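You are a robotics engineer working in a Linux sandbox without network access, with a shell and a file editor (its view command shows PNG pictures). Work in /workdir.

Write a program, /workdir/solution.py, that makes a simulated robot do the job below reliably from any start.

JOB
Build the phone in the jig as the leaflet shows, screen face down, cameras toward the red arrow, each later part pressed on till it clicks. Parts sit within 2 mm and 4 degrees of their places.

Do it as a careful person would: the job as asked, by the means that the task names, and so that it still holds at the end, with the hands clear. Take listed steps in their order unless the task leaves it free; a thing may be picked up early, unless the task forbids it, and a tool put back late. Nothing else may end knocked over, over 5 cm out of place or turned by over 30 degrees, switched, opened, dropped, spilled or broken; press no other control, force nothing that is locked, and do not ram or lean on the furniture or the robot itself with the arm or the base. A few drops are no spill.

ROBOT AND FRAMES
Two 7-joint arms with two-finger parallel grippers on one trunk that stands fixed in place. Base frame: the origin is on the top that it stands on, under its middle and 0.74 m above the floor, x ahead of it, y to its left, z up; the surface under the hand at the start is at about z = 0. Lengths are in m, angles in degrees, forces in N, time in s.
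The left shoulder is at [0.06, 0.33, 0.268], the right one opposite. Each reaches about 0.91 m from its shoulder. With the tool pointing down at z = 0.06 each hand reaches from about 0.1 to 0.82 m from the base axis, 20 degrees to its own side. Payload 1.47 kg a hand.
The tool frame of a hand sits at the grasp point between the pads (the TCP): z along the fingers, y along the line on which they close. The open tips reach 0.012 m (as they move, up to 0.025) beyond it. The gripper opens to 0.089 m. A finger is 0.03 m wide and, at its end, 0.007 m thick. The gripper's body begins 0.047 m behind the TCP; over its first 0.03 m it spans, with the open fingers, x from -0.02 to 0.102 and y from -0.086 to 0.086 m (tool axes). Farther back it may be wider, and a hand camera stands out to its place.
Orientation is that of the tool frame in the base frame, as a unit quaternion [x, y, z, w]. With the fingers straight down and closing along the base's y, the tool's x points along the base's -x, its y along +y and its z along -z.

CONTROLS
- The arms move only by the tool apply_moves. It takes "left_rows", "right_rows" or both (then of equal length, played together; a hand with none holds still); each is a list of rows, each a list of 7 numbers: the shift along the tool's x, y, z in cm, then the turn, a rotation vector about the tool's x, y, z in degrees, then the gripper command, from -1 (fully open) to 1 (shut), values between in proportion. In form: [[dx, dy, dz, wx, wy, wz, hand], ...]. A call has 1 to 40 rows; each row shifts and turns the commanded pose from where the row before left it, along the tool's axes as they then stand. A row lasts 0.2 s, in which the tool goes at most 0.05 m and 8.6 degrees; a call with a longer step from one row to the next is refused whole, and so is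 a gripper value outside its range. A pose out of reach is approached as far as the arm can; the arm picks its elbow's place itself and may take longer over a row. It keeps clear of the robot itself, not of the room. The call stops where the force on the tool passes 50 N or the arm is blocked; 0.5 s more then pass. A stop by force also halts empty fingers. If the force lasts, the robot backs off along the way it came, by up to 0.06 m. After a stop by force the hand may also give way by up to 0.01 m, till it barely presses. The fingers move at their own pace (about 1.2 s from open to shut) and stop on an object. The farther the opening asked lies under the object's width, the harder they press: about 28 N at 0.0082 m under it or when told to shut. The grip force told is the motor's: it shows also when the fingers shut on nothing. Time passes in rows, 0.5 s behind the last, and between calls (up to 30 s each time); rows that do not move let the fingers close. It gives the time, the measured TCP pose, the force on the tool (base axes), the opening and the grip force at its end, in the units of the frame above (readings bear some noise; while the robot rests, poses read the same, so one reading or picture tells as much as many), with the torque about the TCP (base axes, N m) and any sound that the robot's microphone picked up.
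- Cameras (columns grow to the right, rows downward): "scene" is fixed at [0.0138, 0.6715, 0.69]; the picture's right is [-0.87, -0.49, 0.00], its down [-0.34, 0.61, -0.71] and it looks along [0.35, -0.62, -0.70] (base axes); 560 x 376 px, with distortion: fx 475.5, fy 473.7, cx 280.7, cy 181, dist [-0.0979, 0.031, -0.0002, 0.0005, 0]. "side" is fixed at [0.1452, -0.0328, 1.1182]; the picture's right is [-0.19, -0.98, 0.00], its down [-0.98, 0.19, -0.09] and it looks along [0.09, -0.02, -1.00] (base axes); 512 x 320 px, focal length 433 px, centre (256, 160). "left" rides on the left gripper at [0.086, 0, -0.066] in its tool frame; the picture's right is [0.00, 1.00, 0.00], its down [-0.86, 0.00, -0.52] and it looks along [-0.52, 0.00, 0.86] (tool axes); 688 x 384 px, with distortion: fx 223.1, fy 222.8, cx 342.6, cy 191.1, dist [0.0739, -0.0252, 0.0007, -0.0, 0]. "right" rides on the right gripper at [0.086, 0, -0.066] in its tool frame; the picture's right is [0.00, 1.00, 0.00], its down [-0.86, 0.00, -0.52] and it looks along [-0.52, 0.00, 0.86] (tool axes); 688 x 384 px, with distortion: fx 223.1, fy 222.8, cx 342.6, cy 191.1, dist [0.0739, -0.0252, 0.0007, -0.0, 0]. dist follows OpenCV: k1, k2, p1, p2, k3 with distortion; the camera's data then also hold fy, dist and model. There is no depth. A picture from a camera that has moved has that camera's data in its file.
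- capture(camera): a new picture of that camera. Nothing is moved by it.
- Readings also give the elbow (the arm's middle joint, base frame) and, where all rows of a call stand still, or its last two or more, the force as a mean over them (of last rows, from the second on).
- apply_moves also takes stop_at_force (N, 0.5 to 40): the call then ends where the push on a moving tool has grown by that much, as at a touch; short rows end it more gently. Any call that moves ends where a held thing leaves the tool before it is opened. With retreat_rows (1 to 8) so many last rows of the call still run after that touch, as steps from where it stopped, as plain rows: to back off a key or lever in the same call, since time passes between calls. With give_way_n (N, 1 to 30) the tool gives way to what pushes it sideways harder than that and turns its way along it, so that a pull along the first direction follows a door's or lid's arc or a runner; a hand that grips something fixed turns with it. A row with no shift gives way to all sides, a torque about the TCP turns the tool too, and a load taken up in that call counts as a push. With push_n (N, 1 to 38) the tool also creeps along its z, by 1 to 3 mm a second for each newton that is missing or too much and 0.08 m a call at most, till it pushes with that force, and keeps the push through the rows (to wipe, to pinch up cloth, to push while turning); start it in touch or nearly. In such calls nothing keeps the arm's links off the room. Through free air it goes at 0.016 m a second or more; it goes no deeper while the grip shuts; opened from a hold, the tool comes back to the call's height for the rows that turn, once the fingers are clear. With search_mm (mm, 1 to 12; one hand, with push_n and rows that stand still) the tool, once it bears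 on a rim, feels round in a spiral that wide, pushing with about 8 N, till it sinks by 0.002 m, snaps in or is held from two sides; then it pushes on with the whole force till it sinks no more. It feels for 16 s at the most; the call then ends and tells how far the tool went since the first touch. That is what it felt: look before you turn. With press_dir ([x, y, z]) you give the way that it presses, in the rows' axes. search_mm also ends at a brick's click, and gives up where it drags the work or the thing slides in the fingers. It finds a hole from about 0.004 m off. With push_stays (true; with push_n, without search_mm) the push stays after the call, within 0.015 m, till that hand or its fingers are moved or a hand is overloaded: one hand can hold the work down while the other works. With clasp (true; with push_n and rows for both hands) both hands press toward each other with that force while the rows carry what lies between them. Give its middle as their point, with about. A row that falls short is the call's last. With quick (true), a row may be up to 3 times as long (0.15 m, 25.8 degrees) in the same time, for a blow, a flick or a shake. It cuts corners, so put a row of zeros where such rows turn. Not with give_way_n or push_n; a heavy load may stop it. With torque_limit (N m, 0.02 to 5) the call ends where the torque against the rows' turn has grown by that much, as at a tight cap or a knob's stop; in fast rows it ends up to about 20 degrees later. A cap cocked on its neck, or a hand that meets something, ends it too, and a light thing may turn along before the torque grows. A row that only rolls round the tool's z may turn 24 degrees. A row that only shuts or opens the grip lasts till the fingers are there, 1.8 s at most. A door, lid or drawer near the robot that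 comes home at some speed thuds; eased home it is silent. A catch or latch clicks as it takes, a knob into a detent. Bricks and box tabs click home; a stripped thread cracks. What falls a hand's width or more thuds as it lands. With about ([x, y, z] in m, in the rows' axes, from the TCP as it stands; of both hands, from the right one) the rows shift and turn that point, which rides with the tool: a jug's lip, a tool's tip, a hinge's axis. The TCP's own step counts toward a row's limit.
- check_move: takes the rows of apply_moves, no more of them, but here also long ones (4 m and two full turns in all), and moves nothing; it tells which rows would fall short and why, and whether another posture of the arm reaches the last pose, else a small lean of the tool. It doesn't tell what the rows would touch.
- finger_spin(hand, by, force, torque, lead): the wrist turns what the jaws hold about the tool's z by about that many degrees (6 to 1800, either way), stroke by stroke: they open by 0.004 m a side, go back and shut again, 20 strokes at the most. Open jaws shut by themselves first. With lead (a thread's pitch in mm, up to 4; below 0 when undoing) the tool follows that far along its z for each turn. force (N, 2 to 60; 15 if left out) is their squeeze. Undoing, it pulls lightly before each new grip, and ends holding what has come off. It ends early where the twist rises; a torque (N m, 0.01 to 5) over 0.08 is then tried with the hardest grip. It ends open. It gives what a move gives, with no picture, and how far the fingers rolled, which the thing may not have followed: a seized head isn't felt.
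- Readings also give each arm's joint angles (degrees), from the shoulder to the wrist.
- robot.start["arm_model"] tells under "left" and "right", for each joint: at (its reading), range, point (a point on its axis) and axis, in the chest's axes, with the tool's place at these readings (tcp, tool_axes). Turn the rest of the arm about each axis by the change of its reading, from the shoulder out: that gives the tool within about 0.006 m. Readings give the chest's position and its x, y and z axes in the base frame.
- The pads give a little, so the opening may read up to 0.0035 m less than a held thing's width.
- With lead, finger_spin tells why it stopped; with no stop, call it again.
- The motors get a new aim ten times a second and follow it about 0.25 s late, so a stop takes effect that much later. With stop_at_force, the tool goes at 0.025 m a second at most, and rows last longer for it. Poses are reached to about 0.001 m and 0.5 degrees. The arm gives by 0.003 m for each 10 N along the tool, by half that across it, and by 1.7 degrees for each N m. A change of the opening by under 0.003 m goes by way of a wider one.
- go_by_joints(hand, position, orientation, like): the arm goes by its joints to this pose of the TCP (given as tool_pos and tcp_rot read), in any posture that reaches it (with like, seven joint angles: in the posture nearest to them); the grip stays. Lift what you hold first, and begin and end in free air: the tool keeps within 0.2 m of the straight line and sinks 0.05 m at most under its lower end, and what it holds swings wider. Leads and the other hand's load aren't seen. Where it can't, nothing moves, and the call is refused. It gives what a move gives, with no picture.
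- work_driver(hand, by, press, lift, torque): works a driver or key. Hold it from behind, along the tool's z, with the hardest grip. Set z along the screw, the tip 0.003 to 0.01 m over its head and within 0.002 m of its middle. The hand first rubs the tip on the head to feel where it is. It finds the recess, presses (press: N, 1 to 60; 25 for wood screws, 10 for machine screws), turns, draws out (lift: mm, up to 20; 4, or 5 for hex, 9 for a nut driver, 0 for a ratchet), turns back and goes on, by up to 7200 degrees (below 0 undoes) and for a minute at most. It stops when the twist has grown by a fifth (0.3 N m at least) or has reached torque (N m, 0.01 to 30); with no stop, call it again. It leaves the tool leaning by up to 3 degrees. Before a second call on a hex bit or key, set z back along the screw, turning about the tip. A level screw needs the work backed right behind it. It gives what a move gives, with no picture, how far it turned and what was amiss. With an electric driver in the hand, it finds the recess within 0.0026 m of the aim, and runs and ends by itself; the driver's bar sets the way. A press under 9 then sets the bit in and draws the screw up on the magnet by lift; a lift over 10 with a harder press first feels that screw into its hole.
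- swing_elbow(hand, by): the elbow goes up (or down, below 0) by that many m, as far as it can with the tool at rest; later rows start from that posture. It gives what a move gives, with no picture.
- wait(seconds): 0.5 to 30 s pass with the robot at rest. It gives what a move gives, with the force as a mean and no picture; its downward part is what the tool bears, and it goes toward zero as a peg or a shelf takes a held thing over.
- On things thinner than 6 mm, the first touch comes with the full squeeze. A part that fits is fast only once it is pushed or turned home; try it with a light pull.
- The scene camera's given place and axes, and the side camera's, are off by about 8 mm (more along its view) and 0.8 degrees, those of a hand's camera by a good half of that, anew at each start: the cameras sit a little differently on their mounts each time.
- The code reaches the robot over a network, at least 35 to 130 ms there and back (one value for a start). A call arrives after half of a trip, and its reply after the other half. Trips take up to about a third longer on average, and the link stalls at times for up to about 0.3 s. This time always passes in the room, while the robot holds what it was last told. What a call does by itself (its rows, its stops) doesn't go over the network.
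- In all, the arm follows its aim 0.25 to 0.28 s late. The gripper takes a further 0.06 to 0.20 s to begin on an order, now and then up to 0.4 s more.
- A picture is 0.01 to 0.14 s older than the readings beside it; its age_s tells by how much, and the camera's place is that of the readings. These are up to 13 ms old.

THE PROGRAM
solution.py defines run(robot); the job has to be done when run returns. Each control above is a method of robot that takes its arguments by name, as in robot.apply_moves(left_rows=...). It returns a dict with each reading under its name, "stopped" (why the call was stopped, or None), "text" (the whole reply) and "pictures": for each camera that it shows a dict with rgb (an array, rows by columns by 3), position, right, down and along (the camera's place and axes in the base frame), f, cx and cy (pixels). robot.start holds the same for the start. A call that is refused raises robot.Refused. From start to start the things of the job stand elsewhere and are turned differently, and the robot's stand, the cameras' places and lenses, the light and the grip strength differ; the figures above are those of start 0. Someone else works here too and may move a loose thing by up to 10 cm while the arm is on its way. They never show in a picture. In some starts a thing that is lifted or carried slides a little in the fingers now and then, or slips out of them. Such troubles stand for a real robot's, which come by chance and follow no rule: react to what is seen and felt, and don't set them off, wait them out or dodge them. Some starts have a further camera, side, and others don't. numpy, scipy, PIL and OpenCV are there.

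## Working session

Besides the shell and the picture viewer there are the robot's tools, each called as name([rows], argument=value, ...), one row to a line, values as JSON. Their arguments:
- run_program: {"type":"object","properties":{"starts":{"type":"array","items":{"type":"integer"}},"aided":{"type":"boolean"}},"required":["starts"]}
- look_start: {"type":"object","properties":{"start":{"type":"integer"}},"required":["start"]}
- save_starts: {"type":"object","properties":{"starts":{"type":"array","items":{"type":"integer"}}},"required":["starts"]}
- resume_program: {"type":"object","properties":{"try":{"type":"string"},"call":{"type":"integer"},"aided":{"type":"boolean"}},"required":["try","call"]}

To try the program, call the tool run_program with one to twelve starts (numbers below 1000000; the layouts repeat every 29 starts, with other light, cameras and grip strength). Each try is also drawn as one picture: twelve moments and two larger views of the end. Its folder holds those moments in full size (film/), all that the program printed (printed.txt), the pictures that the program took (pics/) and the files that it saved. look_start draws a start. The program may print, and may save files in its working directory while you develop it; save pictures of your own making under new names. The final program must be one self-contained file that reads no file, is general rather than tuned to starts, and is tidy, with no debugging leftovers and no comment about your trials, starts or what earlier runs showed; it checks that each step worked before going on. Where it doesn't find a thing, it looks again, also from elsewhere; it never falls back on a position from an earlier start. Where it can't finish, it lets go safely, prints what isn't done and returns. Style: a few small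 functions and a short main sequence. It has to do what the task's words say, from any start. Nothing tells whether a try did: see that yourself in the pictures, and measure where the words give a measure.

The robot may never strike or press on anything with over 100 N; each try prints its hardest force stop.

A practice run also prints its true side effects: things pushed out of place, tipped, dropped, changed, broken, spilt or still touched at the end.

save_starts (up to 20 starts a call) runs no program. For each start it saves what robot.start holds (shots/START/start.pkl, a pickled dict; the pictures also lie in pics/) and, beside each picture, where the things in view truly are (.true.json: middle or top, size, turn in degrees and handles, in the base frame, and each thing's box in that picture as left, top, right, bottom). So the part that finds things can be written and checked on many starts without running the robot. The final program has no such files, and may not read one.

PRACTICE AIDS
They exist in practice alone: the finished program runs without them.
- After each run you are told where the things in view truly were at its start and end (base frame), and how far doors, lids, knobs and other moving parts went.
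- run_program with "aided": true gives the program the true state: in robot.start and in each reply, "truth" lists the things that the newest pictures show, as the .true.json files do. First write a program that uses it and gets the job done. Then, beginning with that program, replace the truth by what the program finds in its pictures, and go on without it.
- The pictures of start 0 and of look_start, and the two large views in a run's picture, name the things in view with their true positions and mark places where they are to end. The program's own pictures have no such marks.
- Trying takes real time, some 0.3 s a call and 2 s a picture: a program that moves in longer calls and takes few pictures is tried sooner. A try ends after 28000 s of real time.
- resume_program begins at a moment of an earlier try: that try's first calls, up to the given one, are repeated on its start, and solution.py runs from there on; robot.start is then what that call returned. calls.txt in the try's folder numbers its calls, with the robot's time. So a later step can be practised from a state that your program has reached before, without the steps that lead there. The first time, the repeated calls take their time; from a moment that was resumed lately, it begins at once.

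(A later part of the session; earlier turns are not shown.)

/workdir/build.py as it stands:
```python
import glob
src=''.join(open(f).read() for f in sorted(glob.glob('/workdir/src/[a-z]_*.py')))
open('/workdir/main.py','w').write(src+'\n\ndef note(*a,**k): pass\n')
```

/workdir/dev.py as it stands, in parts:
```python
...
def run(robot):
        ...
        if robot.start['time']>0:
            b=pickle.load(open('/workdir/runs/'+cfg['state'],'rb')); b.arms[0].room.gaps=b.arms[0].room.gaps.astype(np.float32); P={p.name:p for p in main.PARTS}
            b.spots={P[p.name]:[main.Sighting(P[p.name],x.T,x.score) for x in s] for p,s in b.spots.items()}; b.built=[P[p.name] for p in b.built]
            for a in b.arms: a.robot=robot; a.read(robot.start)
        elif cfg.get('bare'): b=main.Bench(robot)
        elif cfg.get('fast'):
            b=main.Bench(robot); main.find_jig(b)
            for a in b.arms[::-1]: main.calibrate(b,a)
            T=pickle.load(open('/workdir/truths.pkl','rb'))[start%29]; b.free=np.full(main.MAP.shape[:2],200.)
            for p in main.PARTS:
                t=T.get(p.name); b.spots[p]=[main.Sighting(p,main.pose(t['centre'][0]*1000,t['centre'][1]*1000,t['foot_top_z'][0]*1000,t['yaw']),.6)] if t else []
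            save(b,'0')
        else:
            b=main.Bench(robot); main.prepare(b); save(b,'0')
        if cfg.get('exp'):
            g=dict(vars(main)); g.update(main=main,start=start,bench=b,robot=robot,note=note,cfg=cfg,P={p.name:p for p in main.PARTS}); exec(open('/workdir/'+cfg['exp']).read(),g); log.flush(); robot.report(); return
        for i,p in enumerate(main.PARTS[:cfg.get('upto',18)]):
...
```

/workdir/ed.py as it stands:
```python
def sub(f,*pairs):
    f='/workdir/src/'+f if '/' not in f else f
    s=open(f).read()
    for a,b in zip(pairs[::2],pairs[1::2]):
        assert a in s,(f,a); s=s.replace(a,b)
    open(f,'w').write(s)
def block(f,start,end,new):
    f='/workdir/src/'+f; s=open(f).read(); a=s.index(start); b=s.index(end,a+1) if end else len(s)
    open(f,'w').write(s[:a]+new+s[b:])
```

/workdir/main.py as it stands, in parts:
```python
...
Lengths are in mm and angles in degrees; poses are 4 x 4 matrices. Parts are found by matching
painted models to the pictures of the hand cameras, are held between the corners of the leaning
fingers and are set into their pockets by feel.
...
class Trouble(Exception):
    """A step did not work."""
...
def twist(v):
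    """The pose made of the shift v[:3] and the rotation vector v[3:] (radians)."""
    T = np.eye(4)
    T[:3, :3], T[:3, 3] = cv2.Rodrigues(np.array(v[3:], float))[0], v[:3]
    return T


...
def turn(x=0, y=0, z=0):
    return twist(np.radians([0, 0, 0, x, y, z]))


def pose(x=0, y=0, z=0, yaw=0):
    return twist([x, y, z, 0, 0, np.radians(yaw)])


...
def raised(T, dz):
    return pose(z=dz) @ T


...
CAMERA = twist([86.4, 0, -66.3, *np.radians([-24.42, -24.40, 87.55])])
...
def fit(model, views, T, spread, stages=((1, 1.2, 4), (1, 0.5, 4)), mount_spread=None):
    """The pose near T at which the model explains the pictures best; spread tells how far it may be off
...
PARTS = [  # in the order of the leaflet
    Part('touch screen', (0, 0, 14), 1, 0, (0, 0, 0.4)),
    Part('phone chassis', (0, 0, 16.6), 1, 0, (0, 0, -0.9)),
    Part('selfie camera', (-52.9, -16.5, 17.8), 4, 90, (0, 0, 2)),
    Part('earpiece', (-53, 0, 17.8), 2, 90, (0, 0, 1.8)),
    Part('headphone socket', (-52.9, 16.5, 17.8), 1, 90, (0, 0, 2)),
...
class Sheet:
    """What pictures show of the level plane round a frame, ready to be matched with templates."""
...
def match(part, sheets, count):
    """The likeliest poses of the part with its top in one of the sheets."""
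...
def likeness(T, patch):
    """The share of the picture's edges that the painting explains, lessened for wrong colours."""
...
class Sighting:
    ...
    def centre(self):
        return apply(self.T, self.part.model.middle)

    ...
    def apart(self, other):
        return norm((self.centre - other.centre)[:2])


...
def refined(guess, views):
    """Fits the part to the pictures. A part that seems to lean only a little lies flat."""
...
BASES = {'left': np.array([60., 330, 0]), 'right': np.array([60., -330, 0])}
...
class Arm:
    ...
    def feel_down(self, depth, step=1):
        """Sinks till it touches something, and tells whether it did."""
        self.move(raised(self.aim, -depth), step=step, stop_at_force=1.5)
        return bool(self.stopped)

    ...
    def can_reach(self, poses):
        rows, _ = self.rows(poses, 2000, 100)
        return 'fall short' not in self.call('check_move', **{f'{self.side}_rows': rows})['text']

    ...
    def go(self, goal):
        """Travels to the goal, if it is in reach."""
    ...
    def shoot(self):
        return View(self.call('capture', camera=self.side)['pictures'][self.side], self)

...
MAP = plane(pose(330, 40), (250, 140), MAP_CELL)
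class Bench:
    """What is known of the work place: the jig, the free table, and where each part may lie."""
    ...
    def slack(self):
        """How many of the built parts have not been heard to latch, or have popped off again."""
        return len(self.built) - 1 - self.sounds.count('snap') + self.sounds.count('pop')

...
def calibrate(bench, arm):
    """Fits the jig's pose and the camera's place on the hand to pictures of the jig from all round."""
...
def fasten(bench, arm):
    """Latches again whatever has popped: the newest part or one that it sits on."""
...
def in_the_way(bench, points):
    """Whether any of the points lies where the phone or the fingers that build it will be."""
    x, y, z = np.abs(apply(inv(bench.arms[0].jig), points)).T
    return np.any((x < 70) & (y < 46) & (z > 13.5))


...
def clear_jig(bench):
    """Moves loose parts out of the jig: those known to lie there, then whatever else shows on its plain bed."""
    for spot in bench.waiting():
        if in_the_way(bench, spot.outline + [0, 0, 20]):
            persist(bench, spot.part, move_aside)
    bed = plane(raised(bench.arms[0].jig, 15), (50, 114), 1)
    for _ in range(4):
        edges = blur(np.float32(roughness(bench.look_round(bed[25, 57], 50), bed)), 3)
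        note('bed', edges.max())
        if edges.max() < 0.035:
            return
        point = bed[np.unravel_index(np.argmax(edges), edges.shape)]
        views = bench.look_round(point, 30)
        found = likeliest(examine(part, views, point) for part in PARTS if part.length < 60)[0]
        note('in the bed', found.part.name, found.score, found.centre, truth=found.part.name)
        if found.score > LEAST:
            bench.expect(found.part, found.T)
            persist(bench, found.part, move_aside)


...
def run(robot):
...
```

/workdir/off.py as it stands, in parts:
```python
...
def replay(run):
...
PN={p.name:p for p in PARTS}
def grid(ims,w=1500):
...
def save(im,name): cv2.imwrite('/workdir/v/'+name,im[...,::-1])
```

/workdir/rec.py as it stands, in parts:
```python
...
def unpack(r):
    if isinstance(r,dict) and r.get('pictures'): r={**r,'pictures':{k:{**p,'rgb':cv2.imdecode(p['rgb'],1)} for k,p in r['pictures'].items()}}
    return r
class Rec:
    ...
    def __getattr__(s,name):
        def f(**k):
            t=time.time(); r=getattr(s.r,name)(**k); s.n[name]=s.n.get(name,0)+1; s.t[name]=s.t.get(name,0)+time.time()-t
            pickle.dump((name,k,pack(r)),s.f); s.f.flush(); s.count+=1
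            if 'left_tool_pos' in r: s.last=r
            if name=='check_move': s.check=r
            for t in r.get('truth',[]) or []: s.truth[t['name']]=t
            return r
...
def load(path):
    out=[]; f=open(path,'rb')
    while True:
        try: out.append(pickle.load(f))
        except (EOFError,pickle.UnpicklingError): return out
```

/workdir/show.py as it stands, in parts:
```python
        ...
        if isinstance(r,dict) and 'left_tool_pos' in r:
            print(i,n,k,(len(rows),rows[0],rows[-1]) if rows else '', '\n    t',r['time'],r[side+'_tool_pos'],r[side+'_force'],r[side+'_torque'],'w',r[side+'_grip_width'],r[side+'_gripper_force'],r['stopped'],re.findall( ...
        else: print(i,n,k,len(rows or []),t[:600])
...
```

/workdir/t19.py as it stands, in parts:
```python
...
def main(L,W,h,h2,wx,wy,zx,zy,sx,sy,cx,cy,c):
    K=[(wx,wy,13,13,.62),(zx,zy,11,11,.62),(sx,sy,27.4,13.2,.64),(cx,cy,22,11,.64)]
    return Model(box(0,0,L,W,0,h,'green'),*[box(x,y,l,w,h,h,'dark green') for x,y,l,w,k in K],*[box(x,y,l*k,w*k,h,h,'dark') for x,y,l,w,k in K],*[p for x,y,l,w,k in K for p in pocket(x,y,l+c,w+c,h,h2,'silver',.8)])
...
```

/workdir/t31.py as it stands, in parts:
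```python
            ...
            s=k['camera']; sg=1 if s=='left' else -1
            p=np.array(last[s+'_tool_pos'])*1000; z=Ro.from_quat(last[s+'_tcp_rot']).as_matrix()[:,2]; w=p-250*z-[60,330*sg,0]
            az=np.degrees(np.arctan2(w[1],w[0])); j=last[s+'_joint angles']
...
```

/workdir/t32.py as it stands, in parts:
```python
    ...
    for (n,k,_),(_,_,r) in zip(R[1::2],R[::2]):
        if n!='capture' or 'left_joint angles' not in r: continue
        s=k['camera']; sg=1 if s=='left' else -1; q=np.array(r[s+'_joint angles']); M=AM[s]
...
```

run_program(starts=[29,30,31,32,35,36,41,43,47,53,55], aided=true)

```text
start 29: the program ran to its end; ended at 328 s after 171 calls; force stops 0; side effects: cp screen is still touched; picture: runs/026_start29/film.png
truly, at the start (base frame, m): touch screen middle [0.237, -0.226, 0.014], turned -87.0 degrees; phone chassis middle [0.327, -0.222, 0.015], turned -87.0 degrees; headphone socket middle [0.233, 0.307, 0.016], turned -93.0 degrees; earpiece middle [0.229, -0.119, 0.002], turned 47.0 degrees; selfie camera middle [0.26, 0.175, 0.008], turned 123.0 degrees; port board middle [0.282, 0.188, 0.015], turned -93.0 degrees; loudspeaker middle [0.163, 0.158, 0.002], turned -59.0 degrees; vibration motor middle [0.387, -0.089, 0.002], turned -126.0 degrees; mainboard middle [0.242, -0.343, 0.015], turned -87.0 degrees; wide camera middle [0.19, 0.314, 0.002], turned 151.0 degrees; zoom camera middle [0.468, 0.3, 0.002], turned -47.0 degrees; chip shield middle [0.338, 0.185, 0.015], turned -93.0 degrees; card reader middle [0.4, 0.297, 0.015], turned -93.0 degrees; pouch battery middle [0.332, -0.339, 0.016], turned -87.0 degrees; board cover middle [0.296, -0.467, 0.004], turned -166.0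 degrees; speaker cover middle [0.329, 0.018, 0.006], turned -79.0 degrees
truly, at the end (base frame, m): touch screen middle [0.237, -0.226, 0.014], turned -87.0 degrees; phone chassis middle [0.327, -0.222, 0.015], turned -87.0 degrees; headphone socket middle [0.233, 0.307, 0.016], turned -93.0 degrees; earpiece middle [0.229, -0.119, 0.002], turned 47.0 degrees; selfie camera middle [0.26, 0.175, 0.008], turned 123.0 degrees; port board middle [0.282, 0.188, 0.015], turned -93.0 degrees; loudspeaker middle [0.163, 0.158, 0.002], turned -59.0 degrees; vibration motor middle [0.387, -0.089, 0.002], turned -126.0 degrees; mainboard middle [0.242, -0.343, 0.015], turned -87.0 degrees; wide camera middle [0.19, 0.314, 0.002], turned 151.0 degrees; zoom camera middle [0.468, 0.3, 0.002], turned -47.0 degrees; chip shield middle [0.338, 0.185, 0.015], turned -93.0 degrees; card reader middle [0.4, 0.297, 0.015], turned -93.0 degrees; pouch battery middle [0.332, -0.339, 0.016], turned -87.0 degrees; board cover middle [0.296, -0.467, 0.004], turned -166.0 degrees; speaker cover middle [0.329, 0.018, 0.006], turned -79.0 degrees
 arm.T[:3, 3] - goal[:3, 3], arm.width, arm.squeeze, arm.force)
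                                                                        ^^^^^^^^^
AttributeError: 'Arm' object has no attribute 'force'

{'apply_moves': (66, 173), 'go_by_joints': (12, 13), 'check_move': (51, 45), 'capture': (42, 66)} cpu 132 robot time 328.4
MB 285

start 30: the program ran to its end; ended at 331 s after 170 calls; force stops 0; side effects: cp screen is still touched; picture: runs/026_start30/film.png
truly, at the start (base frame, m): touch screen middle [0.22, -0.165, 0.014], turned -115.0 degrees; phone chassis middle [0.301, -0.203, 0.015], turned -115.0 degrees; headphone socket middle [0.296, 0.341, 0.016], turned -96.0 degrees; earpiece middle [0.435, 0.037, 0.002], turned 160.0 degrees; selfie camera middle [0.44, 0.113, 0.002], turned -88.0 degrees; port board middle [0.339, 0.219, 0.015], turned -96.0 degrees; loudspeaker middle [0.249, 0.339, 0.002], turned 58.0 degrees; vibration motor middle [0.117, 0.124, 0.002], turned -5.0 degrees; mainboard middle [0.17, -0.271, 0.015], turned -115.0 degrees; wide camera middle [0.377, 0.002, 0.007], turned 135.0 degrees; zoom camera middle [0.187, 0.122, 0.002], turned 104.0 degrees; chip shield middle [0.394, 0.213, 0.015], turned -96.0 degrees; card reader middle [0.463, 0.323, 0.015], turned -96.0 degrees; pouch battery middle [0.252, -0.309, 0.016], turned -115.0 degrees; board cover middle [0.591, -0.25, 0.004], turned -147.0 degrees; speaker cover middle [0.261, -0.023, 0.006], turned -23.0 degrees
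truly, at the end (base frame, m): touch screen middle [0.219, -0.165, 0.014], turned -115.0 degrees; phone chassis middle [0.301, -0.203, 0.015], turned -115.0 degrees; headphone socket middle [0.296, 0.341, 0.016], turned -96.0 degrees; earpiece middle [0.435, 0.037, 0.002], turned 160.0 degrees; selfie camera middle [0.44, 0.113, 0.002], turned -88.0 degrees; port board middle [0.339, 0.219, 0.015], turned -96.0 degrees; loudspeaker middle [0.249, 0.339, 0.002], turned 58.0 degrees; vibration motor middle [0.117, 0.124, 0.002], turned -5.0 degrees; mainboard middle [0.17, -0.271, 0.015], turned -115.0 degrees; wide camera middle [0.377, 0.002, 0.007], turned 135.0 degrees; zoom camera middle [0.187, 0.122, 0.002], turned 104.0 degrees; chip shield middle [0.394, 0.213, 0.015], turned -96.0 degrees; pouch battery middle [0.252, -0.309, 0.016], turned -115.0 degrees; board cover middle [0.591, -0.25, 0.004], turned -147.0 degrees; speaker cover middle [0.261, -0.023, 0.006], turned -23.0 degrees; back shell middle [0.331, -0.375, 0.01], turned -120.0 degrees
 arm.T[:3, 3] - goal[:3, 3], arm.width, arm.squeeze, arm.force)
                                                                        ^^^^^^^^^
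AttributeError: 'Arm' object has no attribute 'force'

{'apply_moves': (65, 191), 'go_by_joints': (10, 16), 'check_move': (54, 39), 'capture': (41, 68)} cpu 127 robot time 330.9
MB 276

start 31: the program ran to its end; ended at 333 s after 177 calls; force stops 0; side effects: cp screen is still touched; picture: runs/026_start31/film.png
truly, at the start (base frame, m): touch screen middle [0.182, 0.08, 0.014], turned -104.0 degrees; phone chassis middle [0.269, 0.057, 0.015], turned -104.0 degrees; headphone socket middle [0.159, 0.435, 0.016], turned -70.0 degrees; earpiece middle [0.199, 0.29, 0.002], turned -74.0 degrees; selfie camera middle [0.312, 0.475, 0.008], turned -123.0 degrees; port board middle [0.251, 0.345, 0.015], turned -70.0 degrees; loudspeaker middle [0.481, 0.494, 0.002], turned -27.0 degrees; vibration motor middle [0.316, 0.427, 0.008], turned 11.0 degrees; mainboard middle [0.153, -0.034, 0.015], turned -104.0 degrees; wide camera middle [0.118, 0.456, 0.005], turned 84.0 degrees; zoom camera middle [0.416, 0.566, 0.002], turned -122.0 degrees; chip shield middle [0.304, 0.365, 0.015], turned -70.0 degrees; card reader middle [0.317, 0.493, 0.015], turned -70.0 degrees; pouch battery middle [0.24, -0.056, 0.016], turned -104.0 degrees; board cover middle [0.31, -0.124, 0.007], turned 17.0 degrees; speaker cover middle [0.371, 0.489, 0.006], turned 54.0 degrees
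truly, at the end (base frame, m): touch screen middle [0.182, 0.08, 0.014], turned -104.0 degrees; phone chassis middle [0.269, 0.057, 0.015], turned -104.0 degrees; headphone socket middle [0.159, 0.435, 0.016], turned -70.0 degrees; port board middle [0.251, 0.345, 0.015], turned -70.0 degrees; loudspeaker middle [0.481, 0.494, 0.002], turned -27.0 degrees; vibration motor middle [0.316, 0.427, 0.008], turned 11.0 degrees; mainboard middle [0.153, -0.034, 0.015], turned -104.0 degrees; wide camera middle [0.118, 0.456, 0.005], turned 84.0 degrees; zoom camera middle [0.416, 0.566, 0.002], turned -122.0 degrees; chip shield middle [0.304, 0.365, 0.015], turned -70.0 degrees; card reader middle [0.317, 0.493, 0.015], turned -70.0 degrees; pouch battery middle [0.24, -0.056, 0.016], turned -104.0 degrees; board cover middle [0.31, -0.124, 0.007], turned 17.0 degrees; speaker cover middle [0.371, 0.489, 0.006], turned 54.0 degrees; back shell middle [0.364, 0.018, 0.012], turned -139.0 degrees; camera bezel middle [0.336, 0.438, 0.015], turned -70.0 degrees
 arm.T[:3, 3] - goal[:3, 3], arm.width, arm.squeeze, arm.force)
                                                                        ^^^^^^^^^
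AttributeError: 'Arm' object has no attribute 'force'

{'check_move': (55, 55), 'apply_moves': (70, 186), 'go_by_joints': (13, 18), 'capture': (39, 67)} cpu 126 robot time 333.4
MB 281

start 32: the program ran to its end; ended at 328 s after 176 calls; force stops 0; side effects: cp back is still touched; picture: runs/026_start32/film.png
truly, at the start (base frame, m): touch screen middle [0.204, -0.249, 0.014], turned -70.0 degrees; phone chassis middle [0.289, -0.218, 0.015], turned -70.0 degrees; headphone socket middle [0.258, 0.275, 0.016], turned -77.0 degrees; earpiece middle [0.325, 0.176, 0.012], turned -38.0 degrees; selfie camera middle [0.35, 0.19, 0.008], turned -96.0 degrees; port board middle [0.34, 0.176, 0.015], turned -77.0 degrees; loudspeaker middle [0.364, 0.394, 0.002], turned 154.0 degrees; vibration motor middle [0.472, 0.278, 0.008], turned 72.0 degrees; mainboard middle [0.244, -0.359, 0.015], turned -70.0 degrees; wide camera middle [0.216, 0.052, 0.002], turned -116.0 degrees; zoom camera middle [0.562, 0.352, 0.002], turned 60.0 degrees; chip shield middle [0.394, 0.189, 0.015], turned -77.0 degrees; card reader middle [0.422, 0.314, 0.015], turned -77.0 degrees; pouch battery middle [0.329, -0.328, 0.016], turned -70.0 degrees; board cover middle [0.374, -0.199, 0.01], turned 19.0 degrees; speaker cover middle [0.251, 0.18, 0.006], turned 51.0 degrees
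truly, at the end (base frame, m): touch screen middle [0.204, -0.249, 0.014], turned -70.0 degrees; phone chassis middle [0.289, -0.218, 0.015], turned -70.0 degrees; headphone socket middle [0.258, 0.275, 0.016], turned -77.0 degrees; earpiece middle [0.325, 0.176, 0.012], turned -38.0 degrees; selfie camera middle [0.35, 0.19, 0.008], turned -96.0 degrees; port board middle [0.34, 0.176, 0.015], turned -77.0 degrees; loudspeaker middle [0.364, 0.394, 0.002], turned 154.0 degrees; vibration motor middle [0.472, 0.278, 0.008], turned 72.0 degrees; mainboard middle [0.244, -0.359, 0.015], turned -70.0 degrees; wide camera middle [0.216, 0.052, 0.002], turned -116.0 degrees; chip shield middle [0.394, 0.189, 0.015], turned -77.0 degrees; card reader middle [0.422, 0.314, 0.015], turned -77.0 degrees; pouch battery middle [0.329, -0.328, 0.016], turned -70.0 degrees; board cover middle [0.374, -0.199, 0.01], turned 19.0 degrees; speaker cover middle [0.251, 0.18, 0.006], turned 51.0 degrees; back shell middle [0.396, 0.032, 0.009], turned -76.0 degrees
 arm.T[:3, 3] - goal[:3, 3], arm.width, arm.squeeze, arm.force)
                                                                        ^^^^^^^^^
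AttributeError: 'Arm' object has no attribute 'force'

{'check_move': (59, 55), 'apply_moves': (66, 176), 'capture': (40, 69), 'go_by_joints': (11, 15)} cpu 134 robot time 328.0
MB 291

start 35: the program ran to its end; ended at 294 s after 148 calls; force stops 0; side effects: cp speaker is still touched; picture: runs/026_start35/film.png
truly, at the start (base frame, m): touch screen middle [0.178, -0.227, 0.014], turned -70.0 degrees; phone chassis middle [0.263, -0.196, 0.015], turned -70.0 degrees; headphone socket middle [0.287, 0.313, 0.016], turned -86.0 degrees; earpiece middle [0.314, 0.125, 0.004], turned 164.0 degrees; selfie camera middle [0.239, 0.118, 0.002], turned -124.0 degrees; port board middle [0.352, 0.202, 0.015], turned -86.0 degrees; loudspeaker middle [0.271, 0.037, 0.012], turned -66.0 degrees; vibration motor middle [0.319, 0.02, 0.016], turned -118.0 degrees; mainboard middle [0.218, -0.337, 0.015], turned -70.0 degrees; wide camera middle [0.44, 0.125, 0.002], turned 19.0 degrees; zoom camera middle [0.152, 0.006, 0.002], turned -19.0 degrees; chip shield middle [0.408, 0.206, 0.015], turned -86.0 degrees; card reader middle [0.455, 0.326, 0.015], turned -86.0 degrees; pouch battery middle [0.302, -0.306, 0.016], turned -70.0 degrees; board cover middle [0.439, -0.29, 0.007], turned -96.0 degrees; speaker cover middle [0.199, 0.167, 0.003], turned 116.0 degrees
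truly, at the end (base frame, m): touch screen middle [0.178, -0.227, 0.014], turned -70.0 degrees; phone chassis middle [0.263, -0.196, 0.015], turned -70.0 degrees; headphone socket middle [0.287, 0.313, 0.016], turned -86.0 degrees; earpiece middle [0.314, 0.125, 0.004], turned 164.0 degrees; selfie camera middle [0.239, 0.118, 0.002], turned -124.0 degrees; port board middle [0.352, 0.202, 0.015], turned -86.0 degrees; loudspeaker middle [0.27, 0.036, 0.012], turned -68.0 degrees; mainboard middle [0.218, -0.337, 0.015], turned -70.0 degrees; wide camera middle [0.44, 0.125, 0.002], turned 19.0 degrees; zoom camera middle [0.152, 0.006, 0.002], turned -19.0 degrees; chip shield middle [0.408, 0.206, 0.015], turned -86.0 degrees; card reader middle [0.455, 0.326, 0.015], turned -86.0 degrees; pouch battery middle [0.302, -0.306, 0.016], turned -70.0 degrees; board cover middle [0.439, -0.29, 0.007], turned -96.0 degrees; speaker cover middle [0.199, 0.167, 0.003], turned 116.0 degrees; back shell middle [0.437, 0.022, 0.006], turned 84.0 degrees
 arm.T[:3, 3] - goal[:3, 3], arm.width, arm.squeeze, arm.force)
                                                                        ^^^^^^^^^
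AttributeError: 'Arm' object has no attribute 'force'

{'apply_moves': (56, 153), 'go_by_joints': (9, 12), 'check_move': (45, 44), 'capture': (38, 64)} cpu 129 robot time 294.4
MB 273

start 36: the program ran to its end; ended at 324 s after 167 calls; force stops 0; side effects: cp earpiece is still touched; picture: runs/026_start36/film.png
truly, at the start (base frame, m): touch screen middle [0.259, -0.183, 0.014], turned -74.0 degrees; phone chassis middle [0.345, -0.158, 0.015], turned -74.0 degrees; headphone socket middle [0.27, 0.36, 0.016], turned -110.0 degrees; earpiece middle [0.308, 0.012, 0.016], turned -71.0 degrees; selfie camera middle [0.476, 0.246, 0.002], turned -31.0 degrees; port board middle [0.282, 0.231, 0.015], turned -110.0 degrees; loudspeaker middle [0.407, 0.043, 0.002], turned 98.0 degrees; vibration motor middle [0.597, 0.294, 0.002], turned -86.0 degrees; mainboard middle [0.292, -0.295, 0.015], turned -74.0 degrees; wide camera middle [0.426, 0.083, 0.002], turned -105.0 degrees; zoom camera middle [0.473, 0.069, 0.002], turned -81.0 degrees; chip shield middle [0.335, 0.212, 0.015], turned -110.0 degrees; card reader middle [0.428, 0.301, 0.015], turned -110.0 degrees; pouch battery middle [0.378, -0.27, 0.016], turned -74.0 degrees; board cover middle [0.514, -0.282, 0.007], turned 61.0 degrees; speaker cover middle [0.18, 0.022, 0.003], turned -104.0 degrees
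truly, at the end (base frame, m): touch screen middle [0.259, -0.183, 0.014], turned -74.0 degrees; phone chassis middle [0.345, -0.158, 0.015], turned -74.0 degrees; headphone socket middle [0.27, 0.36, 0.016], turned -110.0 degrees; earpiece middle [0.308, 0.012, 0.016], turned -71.0 degrees; selfie camera middle [0.476, 0.246, 0.002], turned -31.0 degrees; port board middle [0.282, 0.231, 0.015], turned -110.0 degrees; loudspeaker middle [0.407, 0.043, 0.002], turned 98.0 degrees; vibration motor middle [0.597, 0.294, 0.002], turned -86.0 degrees; mainboard middle [0.292, -0.295, 0.015], turned -74.0 degrees; wide camera middle [0.426, 0.083, 0.002], turned -105.0 degrees; zoom camera middle [0.473, 0.069, 0.002], turned -81.0 degrees; chip shield middle [0.335, 0.212, 0.015], turned -110.0 degrees; card reader middle [0.428, 0.301, 0.015], turned -110.0 degrees; pouch battery middle [0.378, -0.27, 0.016], turned -74.0 degrees; board cover middle [0.514, -0.282, 0.007], turned 61.0 degrees; speaker cover middle [0.18, 0.022, 0.003], turned -104.0 degrees
 arm.T[:3, 3] - goal[:3, 3], arm.width, arm.squeeze, arm.force)
                                                                        ^^^^^^^^^
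AttributeError: 'Arm' object has no attribute 'force'

{'apply_moves': (67, 173), 'go_by_joints': (12, 16), 'check_move': (49, 44), 'capture': (39, 64)} cpu 137 robot time 323.9
MB 282

start 41: the program ran to its end; ended at 326 s after 160 calls; force stops 0; side effects: cp screen is still touched; picture: runs/026_start41/film.png
truly, at the start (base frame, m): touch screen middle [0.283, -0.065, 0.014], turned -92.0 degrees; phone chassis middle [0.373, -0.068, 0.015], turned -92.0 degrees; headphone socket middle [0.301, 0.364, 0.016], turned -87.0 degrees; earpiece middle [0.128, 0.243, 0.002], turned 71.0 degrees; selfie camera middle [0.311, 0.033, 0.002], turned -151.0 degrees; port board middle [0.362, 0.251, 0.015], turned -87.0 degrees; loudspeaker middle [0.234, 0.38, 0.002], turned -139.0 degrees; vibration motor middle [0.198, 0.219, 0.002], turned -134.0 degrees; mainboard middle [0.28, -0.182, 0.015], turned -92.0 degrees; wide camera middle [0.397, 0.167, 0.002], turned 120.0 degrees; zoom camera middle [0.54, 0.445, 0.002], turned 48.0 degrees; chip shield middle [0.417, 0.253, 0.015], turned -87.0 degrees; card reader middle [0.468, 0.372, 0.015], turned -87.0 degrees; pouch battery middle [0.37, -0.184, 0.016], turned -92.0 degrees; board cover middle [0.078, -0.201, 0.004], turned -153.0 degrees; speaker cover middle [0.347, 0.457, 0.003], turned -26.0 degrees
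truly, at the end (base frame, m): touch screen middle [0.282, -0.065, 0.014], turned -92.0 degrees; phone chassis middle [0.373, -0.068, 0.015], turned -92.0 degrees; headphone socket middle [0.301, 0.364, 0.016], turned -87.0 degrees; earpiece middle [0.128, 0.243, 0.002], turned 71.0 degrees; selfie camera middle [0.311, 0.033, 0.002], turned -151.0 degrees; port board middle [0.362, 0.251, 0.015], turned -87.0 degrees; loudspeaker middle [0.234, 0.38, 0.002], turned -139.0 degrees; vibration motor middle [0.198, 0.219, 0.002], turned -134.0 degrees; mainboard middle [0.28, -0.182, 0.015], turned -92.0 degrees; wide camera middle [0.397, 0.167, 0.002], turned 120.0 degrees; zoom camera middle [0.54, 0.445, 0.002], turned 48.0 degrees; chip shield middle [0.417, 0.253, 0.015], turned -87.0 degrees; card reader middle [0.468, 0.372, 0.015], turned -87.0 degrees; pouch battery middle [0.37, -0.184, 0.016], turned -92.0 degrees; board cover middle [0.078, -0.201, 0.004], turned -153.0 degrees; speaker cover middle [0.347, 0.457, 0.003], turned -26.0 degrees
 arm.T[:3, 3] - goal[:3, 3], arm.width, arm.squeeze, arm.force)
                                                                        ^^^^^^^^^
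AttributeError: 'Arm' object has no attribute 'force'

{'check_move': (47, 30), 'apply_moves': (62, 186), 'capture': (40, 73), 'go_by_joints': (11, 16)} cpu 128 robot time 326.4
MB 277

start 43: the program ran to its end; ended at 313 s after 162 calls; force stops 0; side effects: cp screen is still touched; picture: runs/026_start43/film.png
truly, at the start (base frame, m): touch screen middle [0.244, -0.161, 0.014], turned -64.0 degrees; phone chassis middle [0.325, -0.122, 0.015], turned -64.0 degrees; headphone socket middle [0.265, 0.407, 0.016], turned -90.0 degrees; earpiece middle [0.056, 0.41, 0.002], turned -156.0 degrees; port board middle [0.32, 0.291, 0.015], turned -90.0 degrees; loudspeaker middle [0.498, 0.363, 0.007], turned 88.0 degrees; vibration motor middle [0.202, 0.198, 0.002], turned 4.0 degrees; mainboard middle [0.296, -0.266, 0.015], turned -64.0 degrees; wide camera middle [0.302, 0.466, 0.002], turned 114.0 degrees; zoom camera middle [0.45, 0.238, 0.002], turned -64.0 degrees; chip shield middle [0.376, 0.291, 0.015], turned -90.0 degrees; card reader middle [0.433, 0.406, 0.015], turned -90.0 degrees; pouch battery middle [0.377, -0.227, 0.016], turned -64.0 degrees; board cover middle [0.468, -0.221, 0.007], turned 40.0 degrees; speaker cover middle [0.372, 0.42, 0.01], turned -100.0 degrees; back shell middle [0.447, 0.16, 0.006], turned 169.0 degrees
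truly, at the end (base frame, m): touch screen middle [0.244, -0.161, 0.014], turned -64.0 degrees; phone chassis middle [0.325, -0.122, 0.015], turned -64.0 degrees; headphone socket middle [0.265, 0.407, 0.016], turned -90.0 degrees; earpiece middle [0.056, 0.41, 0.002], turned -156.0 degrees; selfie camera middle [0.178, 0.056, 0.002], turned -25.0 degrees; port board middle [0.32, 0.291, 0.015], turned -90.0 degrees; loudspeaker middle [0.498, 0.363, 0.007], turned 88.0 degrees; vibration motor middle [0.202, 0.198, 0.002], turned 4.0 degrees; mainboard middle [0.296, -0.266, 0.015], turned -64.0 degrees; wide camera middle [0.302, 0.466, 0.002], turned 114.0 degrees; zoom camera middle [0.45, 0.238, 0.002], turned -64.0 degrees; chip shield middle [0.376, 0.291, 0.015], turned -90.0 degrees; card reader middle [0.433, 0.406, 0.015], turned -90.0 degrees; pouch battery middle [0.377, -0.227, 0.016], turned -64.0 degrees; board cover middle [0.468, -0.221, 0.007], turned 40.0 degrees; speaker cover middle [0.372, 0.42, 0.01], turned -100.0 degrees
 arm.T[:3, 3] - goal[:3, 3], arm.width, arm.squeeze, arm.force)
                                                                        ^^^^^^^^^
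AttributeError: 'Arm' object has no attribute 'force'

{'check_move': (48, 42), 'apply_moves': (63, 159), 'go_by_joints': (12, 16), 'capture': (39, 69)} cpu 123 robot time 313.4
MB 279

start 47: the program ran to its end; ended at 326 s after 163 calls; force stops 0; side effects: cp screen is still touched; picture: runs/026_start47/film.png
truly, at the start (base frame, m): touch screen middle [0.251, -0.128, 0.014], turned -93.0 degrees; phone chassis middle [0.341, -0.133, 0.015], turned -93.0 degrees; headphone socket middle [0.306, 0.309, 0.016], turned -98.0 degrees; earpiece middle [0.524, 0.318, 0.004], turned -66.0 degrees; selfie camera middle [0.496, 0.371, 0.002], turned 138.0 degrees; port board middle [0.346, 0.186, 0.015], turned -98.0 degrees; loudspeaker middle [0.43, 0.328, 0.002], turned -175.0 degrees; vibration motor middle [0.191, 0.269, 0.002], turned -90.0 degrees; mainboard middle [0.245, -0.245, 0.015], turned -93.0 degrees; wide camera middle [0.422, 0.082, 0.002], turned 138.0 degrees; zoom camera middle [0.462, 0.27, 0.008], turned 133.0 degrees; chip shield middle [0.401, 0.179, 0.015], turned -98.0 degrees; card reader middle [0.473, 0.286, 0.015], turned -97.0 degrees; pouch battery middle [0.335, -0.25, 0.016], turned -93.0 degrees; board cover middle [0.184, -0.34, 0.004], turned 143.0 degrees; speaker cover middle [0.487, 0.063, 0.003], turned 139.0 degrees
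truly, at the end (base frame, m): touch screen middle [0.251, -0.128, 0.014], turned -93.0 degrees; phone chassis middle [0.341, -0.133, 0.015], turned -93.0 degrees; headphone socket middle [0.306, 0.309, 0.016], turned -98.0 degrees; earpiece middle [0.524, 0.318, 0.004], turned -66.0 degrees; selfie camera middle [0.496, 0.371, 0.002], turned 138.0 degrees; port board middle [0.346, 0.186, 0.015], turned -98.0 degrees; loudspeaker middle [0.43, 0.328, 0.002], turned -175.0 degrees; vibration motor middle [0.191, 0.269, 0.002], turned -90.0 degrees; mainboard middle [0.245, -0.245, 0.015], turned -93.0 degrees; wide camera middle [0.422, 0.082, 0.002], turned 138.0 degrees; zoom camera middle [0.462, 0.27, 0.008], turned 133.0 degrees; chip shield middle [0.401, 0.179, 0.015], turned -98.0 degrees; card reader middle [0.473, 0.286, 0.015], turned -97.0 degrees; pouch battery middle [0.335, -0.25, 0.016], turned -93.0 degrees; board cover middle [0.184, -0.34, 0.004], turned 143.0 degrees; speaker cover middle [0.487, 0.063, 0.003], turned 139.0 degrees
 arm.T[:3, 3] - goal[:3, 3], arm.width, arm.squeeze, arm.force)
                                                                        ^^^^^^^^^
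AttributeError: 'Arm' object has no attribute 'force'

{'check_move': (52, 52), 'apply_moves': (61, 174), 'capture': (42, 71), 'go_by_joints': (8, 11)} cpu 143 robot time 326.4
MB 276

start 53: the program ran to its end; ended at 314 s after 167 calls; force stops 0; side effects: cp selfie is still touched; picture: runs/026_start53/film.png
truly, at the start (base frame, m): touch screen middle [0.213, -0.07, 0.014], turned -102.0 degrees; phone chassis middle [0.301, -0.09, 0.015], turned -102.0 degrees; headphone socket middle [0.298, 0.472, 0.016], turned -97.0 degrees; earpiece middle [0.217, 0.096, 0.002], turned 68.0 degrees; selfie camera middle [0.334, 0.154, 0.016], turned 10.0 degrees; port board middle [0.34, 0.351, 0.015], turned -97.0 degrees; loudspeaker middle [0.497, 0.359, 0.008], turned -39.0 degrees; vibration motor middle [0.43, 0.398, 0.008], turned 108.0 degrees; mainboard middle [0.188, -0.185, 0.015], turned -102.0 degrees; wide camera middle [0.343, 0.305, 0.002], turned -96.0 degrees; zoom camera middle [0.442, 0.149, 0.002], turned 148.0 degrees; chip shield middle [0.396, 0.344, 0.015], turned -97.0 degrees; card reader middle [0.465, 0.453, 0.015], turned -97.0 degrees; pouch battery middle [0.276, -0.204, 0.016], turned -102.0 degrees; board cover middle [0.59, -0.145, 0.004], turned -34.0 degrees; speaker cover middle [0.114, 0.401, 0.003], turned -103.0 degrees
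truly, at the end (base frame, m): touch screen middle [0.213, -0.07, 0.014], turned -102.0 degrees; phone chassis middle [0.301, -0.09, 0.015], turned -102.0 degrees; headphone socket middle [0.298, 0.472, 0.016], turned -97.0 degrees; earpiece middle [0.217, 0.096, 0.002], turned 68.0 degrees; selfie camera middle [0.334, 0.154, 0.017], turned 9.0 degrees; port board middle [0.34, 0.351, 0.015], turned -97.0 degrees; loudspeaker middle [0.497, 0.359, 0.008], turned -39.0 degrees; vibration motor middle [0.43, 0.398, 0.008], turned 108.0 degrees; mainboard middle [0.188, -0.185, 0.015], turned -102.0 degrees; wide camera middle [0.343, 0.305, 0.002], turned -96.0 degrees; zoom camera middle [0.442, 0.149, 0.002], turned 148.0 degrees; chip shield middle [0.396, 0.344, 0.015], turned -97.0 degrees; card reader middle [0.465, 0.453, 0.015], turned -97.0 degrees; pouch battery middle [0.276, -0.204, 0.016], turned -102.0 degrees; board cover middle [0.59, -0.145, 0.004], turned -34.0 degrees; speaker cover middle [0.114, 0.401, 0.003], turned -103.0 degrees
 arm.T[:3, 3] - goal[:3, 3], arm.width, arm.squeeze, arm.force)
                                                                        ^^^^^^^^^
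AttributeError: 'Arm' object has no attribute 'force'

{'check_move': (49, 51), 'apply_moves': (68, 179), 'go_by_joints': (11, 15), 'capture': (39, 71)} cpu 137 robot time 314.1
MB 281

start 55: the program ran to its end; ended at 327 s after 169 calls; force stops 0; side effects: cp screen is still touched; picture: runs/026_start55/film.png
truly, at the start (base frame, m): touch screen middle [0.29, -0.168, 0.014], turned -88.0 degrees; phone chassis middle [0.38, -0.164, 0.015], turned -88.0 degrees; headphone socket middle [0.242, 0.278, 0.016], turned -85.0 degrees; earpiece middle [0.502, 0.094, 0.002], turned 105.0 degrees; selfie camera middle [0.425, 0.176, 0.008], turned 80.0 degrees; port board middle [0.307, 0.167, 0.015], turned -85.0 degrees; loudspeaker middle [0.557, 0.264, 0.002], turned 101.0 degrees; vibration motor middle [0.217, 0.329, 0.005], turned 119.0 degrees; mainboard middle [0.295, -0.284, 0.015], turned -88.0 degrees; wide camera middle [0.418, 0.051, 0.002], turned 101.0 degrees; zoom camera middle [0.435, 0.092, 0.002], turned -139.0 degrees; chip shield middle [0.363, 0.171, 0.015], turned -85.0 degrees; card reader middle [0.409, 0.291, 0.015], turned -85.0 degrees; pouch battery middle [0.385, -0.281, 0.016], turned -88.0 degrees; board cover middle [0.156, -0.204, 0.004], turned -69.0 degrees; speaker cover middle [0.157, 0.335, 0.003], turned 89.0 degrees
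truly, at the end (base frame, m): touch screen middle [0.29, -0.168, 0.014], turned -88.0 degrees; phone chassis middle [0.38, -0.164, 0.015], turned -88.0 degrees; headphone socket middle [0.242, 0.278, 0.016], turned -85.0 degrees; earpiece middle [0.502, 0.094, 0.002], turned 105.0 degrees; port board middle [0.307, 0.167, 0.015], turned -85.0 degrees; loudspeaker middle [0.557, 0.264, 0.002], turned 101.0 degrees; vibration motor middle [0.217, 0.329, 0.005], turned 119.0 degrees; mainboard middle [0.295, -0.284, 0.015], turned -88.0 degrees; wide camera middle [0.418, 0.051, 0.002], turned 101.0 degrees; zoom camera middle [0.435, 0.092, 0.002], turned -139.0 degrees; chip shield middle [0.363, 0.171, 0.015], turned -85.0 degrees; card reader middle [0.409, 0.291, 0.015], turned -85.0 degrees; pouch battery middle [0.385, -0.281, 0.016], turned -88.0 degrees; board cover middle [0.156, -0.204, 0.004], turned -69.0 degrees; speaker cover middle [0.157, 0.335, 0.003], turned 89.0 degrees; back shell middle [0.478, -0.124, 0.012], turned -106.0 degrees
 arm.T[:3, 3] - goal[:3, 3], arm.width, arm.squeeze, arm.force)
                                                                        ^^^^^^^^^
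AttributeError: 'Arm' object has no attribute 'force'

{'apply_moves': (67, 190), 'go_by_joints': (12, 17), 'check_move': (50, 31), 'capture': (40, 66)} cpu 130 robot time 327.4
MB 277
```

```bash
cd /workdir; sed -i 's/, arm.squeeze, arm.force)/, arm.squeeze)/' src/f_hands.py; python build.py; for s in 32 35 55; do echo == $s; grep -v -E 'straightened|^ |Trace|Attr' runs/026_start$s/log.txt | cut -c1-190; done; grep -h straightened runs/026*/log.txt | awk '{print $5}' | sort | uniq -c;  grep -h straightened runs/026*/log.txt | awk '{print int($4)}' | sort -n | tr '\n' ' '; grep -h ' bed ' runs/026*/log.txt | tr '\n' ' '; python -m pyflakes main.py
```

```text
== 32
27/6 jig 0.66 [310.9 36.5 2.9] -91.43
45/11 calibrated right 5 [312.8 30.3 -0.0] -89.69 [0.8 6.4 8.2] 0.80 [0.80 0.83 0.86 0.76 0.85]
62/16 calibrated left 5 [312.8 30.0 -0.0] -90.27 [-0.9 0.4 -4.4] 0.80 [0.83 0.83 0.86 0.82 0.89]
144/34 survey 18 13
152/36 examined back shell 2 0.74 [395.1 32.1 8.7] -73.98 4.82 T[395  32   9] y-74.0 t4 z[ 0 18]
153/36 plan back shell left 14.47 lean 18 0 0 headings 106.02 90.00 False 0
156/37 before grip -0.06 0.52 [395.1 32.0 8.7] T[395  32   9] y-74.0 t4 z[ 0 18]
156/37 TROUBLE the part is no longer there
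168/39 examined back shell 2 0.79 [395.5 32.3 8.2] -74.01 4.60 T[395  32   9] y-74.0 t4 z[ 0 18]
169/39 plan back shell left 15.92 lean 45 0 15 headings -89.05 -135.00 False 0
172/40 before grip 0.45 0.84 [395.4 32.2 8.3] T[395  32   9] y-74.0 t4 z[ 0 18]
176/40 FAILED
== 35
26/6 jig 0.69 [308.5 21.4 2.9] -91.43
44/11 calibrated right 5 [313.1 30.3 0.0] -89.96 [6.6 0.0 -6.6] 1.10 [0.74 0.77 0.77 0.78 0.76]
61/16 calibrated left 5 [313.1 30.1 0.0] -90.08 [0.8 2.9 -4.4] 0.80 [0.76 0.81 0.91 0.83 0.71]
127/34 survey 18 5
137/36 examined loudspeaker 2 0.50 [271.4 36.9 13.1] 119.74 30.10 T[271  37  12] y-66.0 t30 z[ 5 19]
140/37 examined loudspeaker 3 0.50 [271.3 36.8 12.8] 119.48 29.74 T[271  37  12] y-66.0 t30 z[ 5 19]
141/37 plan loudspeaker left 13.42 lean 30 0 0 headings 23.44 -0.00 False 0
144/38 before grip 0.74 0.56 [271.3 36.9 12.8] T[271  37  12] y-66.0 t30 z[ 5 19]
148/38 FAILED
== 55
30/6 jig 0.72 [312.4 29.6 2.9] -91.43
48/11 calibrated right 5 [312.9 30.1 0.0] -89.91 [0.3 -1.3 0.9] 0.80 [0.77 0.80 0.86 0.80 0.85]
65/16 calibrated left 5 [312.9 30.0 0.0] -90.02 [-3.6 -5.9 -0.5] 0.80 [0.79 0.88 0.90 0.84 0.87]
135/34 survey 18 2
148/37 bed 0.03
148/37 == saved 0 cpu 121
156/39 examined touch screen 2 0.86 [289.9 -167.6 13.9] -87.62 0.01 T[ 290 -168   14] y-88.0 t0 z[13 16]
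157/39 plan touch screen right 3.51 lean 30 0 0 headings 92.38 90.09 True 0
160/40 before grip 0.82 1.06 [289.7 -167.7 14.1] T[ 290 -168   14] y-88.0 t0 z[13 16]
169/40 FAILED
    121 True
-32 -30 -25 -23 -22 -22 -21 -21 -21 -21 -20 -20 -20 -20 -20 -20 -20 -20 -19 -19 -19 -19 -19 -18 -18 -18 -17 -17 -17 -17 -17 -17 -16 -14 -14 -13 -13 -13 -13 -13 -12 -11 -11 -11 -10 -9 -9 -9 -8 -8 -8 -7 -7 -7 -6 -5 -5 -5 -4 -3 -3 -3 -3 -3 -3 -3 -3 -3 -3 -2 -2 -2 -2 -2 -2 -1 -1 -1 -1 -1 -1 -1 -1 -1 0 1 1 1 1 1 1 1 1 1 1 2 2 2 2 2 2 2 2 2 2 3 3 4 9 9 10 13 14 15 20 21 21 24 26 26 29 155/39 bed 0.01 150/38 bed 0.03 160/36 bed 0.01 143/37 bed 0.01 144/36 bed 0.02 146/39 bed 0.02 148/37 bed 0.03 
python3.13: No module named pyflakes
```

```bash
cd /workdir && export OMP_NUM_THREADS=1 OPENBLAS_NUM_THREADS=1; python - <<'E'
from ed import *
sub('f_hands.py',"return np.any((x < 70) & (y < 46) & (z > 13.5))","return np.any((x < 68) & (y < 35 + 10 * (x < 25)) & (z > 13.5))","edges.max() < 0.035","edges.max() < 0.04")
E
python build.py; cat > smoke.py <<'E'
"""runs the handling code against a kinematic stand-in, to catch plain programming errors"""
import rec,main,dev,pickle,random,sys,numpy as np,traceback,collections
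from main import *
R=rec.load('runs/026_start55/rec.pkl'); pic=rec.unpack([r for n,k,r in R if n=='capture'][-1])['pictures']; pic=list(pic.values())[0]
TR=pickle.load(open('truths.pkl','rb'))[26]
class Fake:
    class Refused(Exception): pass
    def __init__(s):
        s.start=R[0][2]; s.T={h:Arm(s,h,None,[]).T for h in BASES}; s.w={h:88. for h in BASES}; s.q={h:0 for h in BASES}
    def reply(s,text='',stopped=None):
        r={'text':text,'stopped':stopped,'time':0}
        for h,T in s.T.items():
            r.update({h+'_tool_pos':T[:3,3]/1000,h+'_tcp_rot':Rotation.from_matrix(T[:3,:3]).as_quat(),h+'_grip_width':s.w[h]/1000,h+'_gripper_force':s.q[h],h+'_joint angles':[random.uniform(-90,90)]*7,h+'_force':[0,0,0],h+'_torque':[0,0,0]})
        return r
    def apply_moves(s,left_rows=None,right_rows=None,**o):
        h='left' if left_rows else 'right'; rows=left_rows or right_rows; assert 0<len(rows)<=40
        for r in rows:
            assert norm(r[:3])<=5 and norm(r[3:6])<=8.6,r
            s.T[h]=s.T[h]@twist(np.r_[np.array(r[:3])*10,np.radians(r[3:6])]); w=(1-r[6])*44.4
        if abs(w-getattr(s,h,0))>.01:
            shut=8<getattr(s,h,0)-w<17 and random.random()<.93; s.w[h]=w+4*shut; s.q[h]=15*shut; setattr(s,h,w)
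        return s.reply('heard: '+random.choice(['snap']*6+['pop']) if 'push_n' in o and random.random()<.5 else '','x' if 'stop_at_force' in o and random.random()<.3 else None)
    def check_move(s,**k): assert all(len(v)<=40 for v in k.values()); return {'text':'fall short' if random.random()<.15 else 'ok'}
    def go_by_joints(s,hand,position,orientation,like): s.T[hand]=twist(np.r_[np.array(position)*1000,Rotation.from_quat(orientation).as_rotvec()]); return s.reply()
    def wait(s,**k): return s.reply()
    def capture(s,camera):
        C=s.T[camera]@CAMERA; return {'text':'','pictures':{camera:{**pic,'right':C[:3,0],'down':C[:3,1],'along':C[:3,2]}}}
N=collections.Counter()
def note(*a,truth=None): N[a[0]]+=1; [dev.fmt(v) for v in a]; a[0]=='TROUBLE' and N.update([str(a[1])])
main.note=note; random.seed(int(sys.argv[1]) if sys.argv[1:] else 0)
main.likeness=lambda *a:random.uniform(.05,.9); realfit=main.fit
main.fit=lambda m,v,T,s,*a,**k:(T,realfit(m,v,T,s,((2,1,1),))[1])
def examine(part,views,point):
    T=pose(*point[:2],0,random.uniform(0,360))
    if part.length<18 and random.random()<.3: T=raised(T,5)@turn(*random.choice(part.attitudes))
    return Sighting(part,T,random.uniform(.3,.9),views)
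main.examine=examine
def prepare(b):
    for a in b.arms: a.jig=pose(313,30,0,-90); a.room=b.arms[0].room
    b.free=np.full(MAP.shape[:2],200.); b.free[0]=0
    for p in PARTS: t=TR.get(p.name,TR['mainboard']); b.spots[p]=[Sighting(p,pose(t['centre'][0]*1000,t['centre'][1]*1000,0,t['yaw']),.6)]
    try: main.clear_jig(b)
    except Trouble as e: print(e)
main.prepare=prepare; main.survey=lambda b:None
inst=main.install
def install(b,p):
    try: inst(b,p)
    except Trouble as e: N['gave up']+=1; b.sounds+=['snap']*max(0,b.slack())
    b.sounds+=['pop']*max(0,-b.slack())
    if p is PARTS[-1]: b.sounds+=['pop']*9; main.fasten(b,b.arms[0])
main.install=install
main.run(Fake()); print(dict(N))
E
time python smoke.py 2>&1 | tail -12
```

```text
{'straightened': 195, 'bed': 4, 'in the bed': 4, 'examined': 112, 'plan': 73, 'TROUBLE': 25, 'the hand did not get to the part': 10, 'before grip': 63, 'gripped': 61, 'set down': 46, 'gave up': 8, 'in hand': 11, 'touch': 11, 'search': 18, 'press': 30, 'regripped': 7, 'the part is no longer there': 2, 'the loudspeaker was not found': 9, 'the grip missed': 4}
real	3m12.872s
user	3m12.021s
sys	0m0.412s
```

```bash
cd /workdir && export OMP_NUM_THREADS=1 OPENBLAS_NUM_THREADS=1; python - <<'E'
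from off import *
arms,V,R=replay('026_start32')
save(grid([v.rgb for v in V if v.call in (156,172)],1400),'a.png')
E
```

```text
(no output)
```

View /workdir/v/a.png

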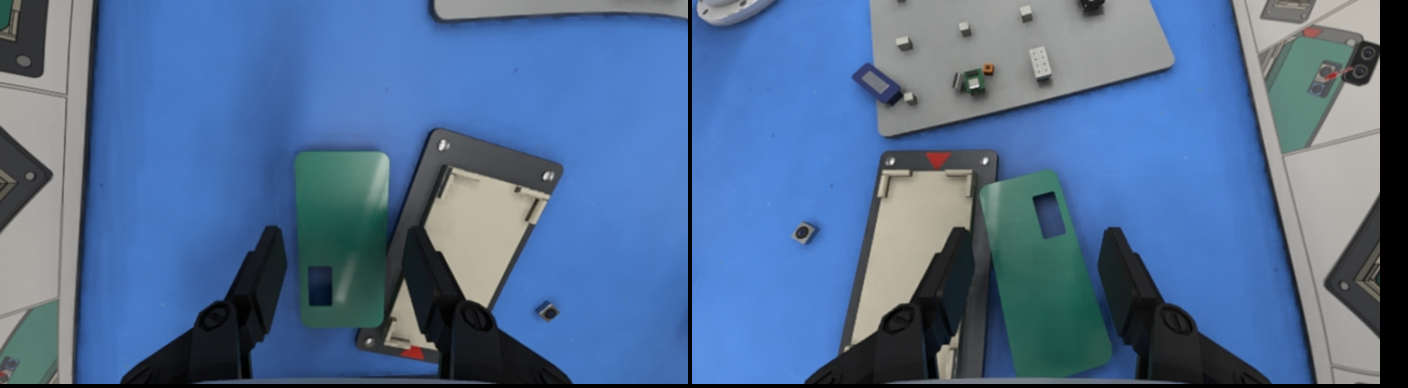

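```bash
cd /workdir && export OMP_NUM_THREADS=1 OPENBLAS_NUM_THREADS=1; python - <<'E'
from ed import *
block('f_hands.py','def take(','    goal = found.T @ hold.tool','''def still_there(found, view):
    """Whether the picture shows the part where it was found, by its painting or else by its edges."""
    part = found.part
    _, (patch,) = fit(part.model, [view], found.T, [1e-3] * 6, ((1, 1.2, 1),))
    note('before grip', likeness(found.T, patch), found.score, found.centre, truth=found.part.name)
    if likeness(found.T, patch) > 0.15:
        return True
    sheet = Sheet([view], pose(*found.centre[:2], found.centre[2] + part.model.size[2] / 2), (2 * part.length,) * 2, 0.6 * part.grain)
    note('edges', [(spot.apart(found), spot.score) for spot in match(part, [sheet], 1)])
    return any(spot.apart(found) < 2.5 and spot.score > 0.3 for spot in match(part, [sheet], 1)[:1])


def take(arm, found, hold):
    """Picks the part up and returns the pose of the tool in the part."""
    arm.opening = hold.opening
    if not arm.go(raised(found.T @ hold.tool, found.part.model.size[2] + 12)):
        raise Trouble('the hand did not get to the part')
    found = refined(found, found.views + [arm.shoot()])
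    if not still_there(found, found.views[-1]):
        raise Trouble('the part is no longer there')
''')
E
python build.py; python - <<'E'
from off import *
import main,dev
def note(*a,truth=None): print('  ',' '.join(dev.fmt(v) for v in a))
main.note=note
arms,V,R=replay('026_start32'); a=arms['left']; a.jig=pose(312.8,30,0,-90.3)
vs=[v for v in V if 45<v.call<=62]; a.look=lambda *x,it=iter(vs+[None]*5),**k:next(it); b=Bench.__new__(Bench); b.use=lambda a:a; calibrate(b,a)
V={v.call:v for v in V}; f=examine(PN['back shell'],[V[k] for k in V if 144<k<=152],np.array([395,32,9]))
for d in (0,3,6,20):
    print(d,still_there(Sighting(f.part,pose(0,d)@f.T,1),V[156]),still_there(Sighting(f.part,pose(0,d)@f.T,1),V[172]))
E
```

```text
   calibrated left 5 [312.8 30.0 -0.0] -90.27 [-0.9 0.4 -4.4] 0.80 [0.83 0.83 0.86 0.82 0.89]
   before grip -0.08 1 [395.1 32.1 8.7]
   edges [[1.44 0.40]]
   before grip 0.51 1 [395.1 32.1 8.7]
0 True True
   before grip -0.11 1 [395.1 35.1 8.7]
   edges [[3.22 0.40]]
   before grip 0.05 1 [395.1 35.1 8.7]
   edges [[2.88 0.45]]
3 False False
   before grip -0.41 1 [395.1 38.1 8.7]
   edges [[5.94 0.40]]
   before grip -0.25 1 [395.1 38.1 8.7]
   edges [[5.76 0.45]]
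6 False False
   before grip -2.06 1 [395.1 52.1 8.7]
   edges [[20.21 0.39]]
   before grip -0.36 1 [395.1 52.1 8.7]
   edges [[20.16 0.45]]
20 False False
```

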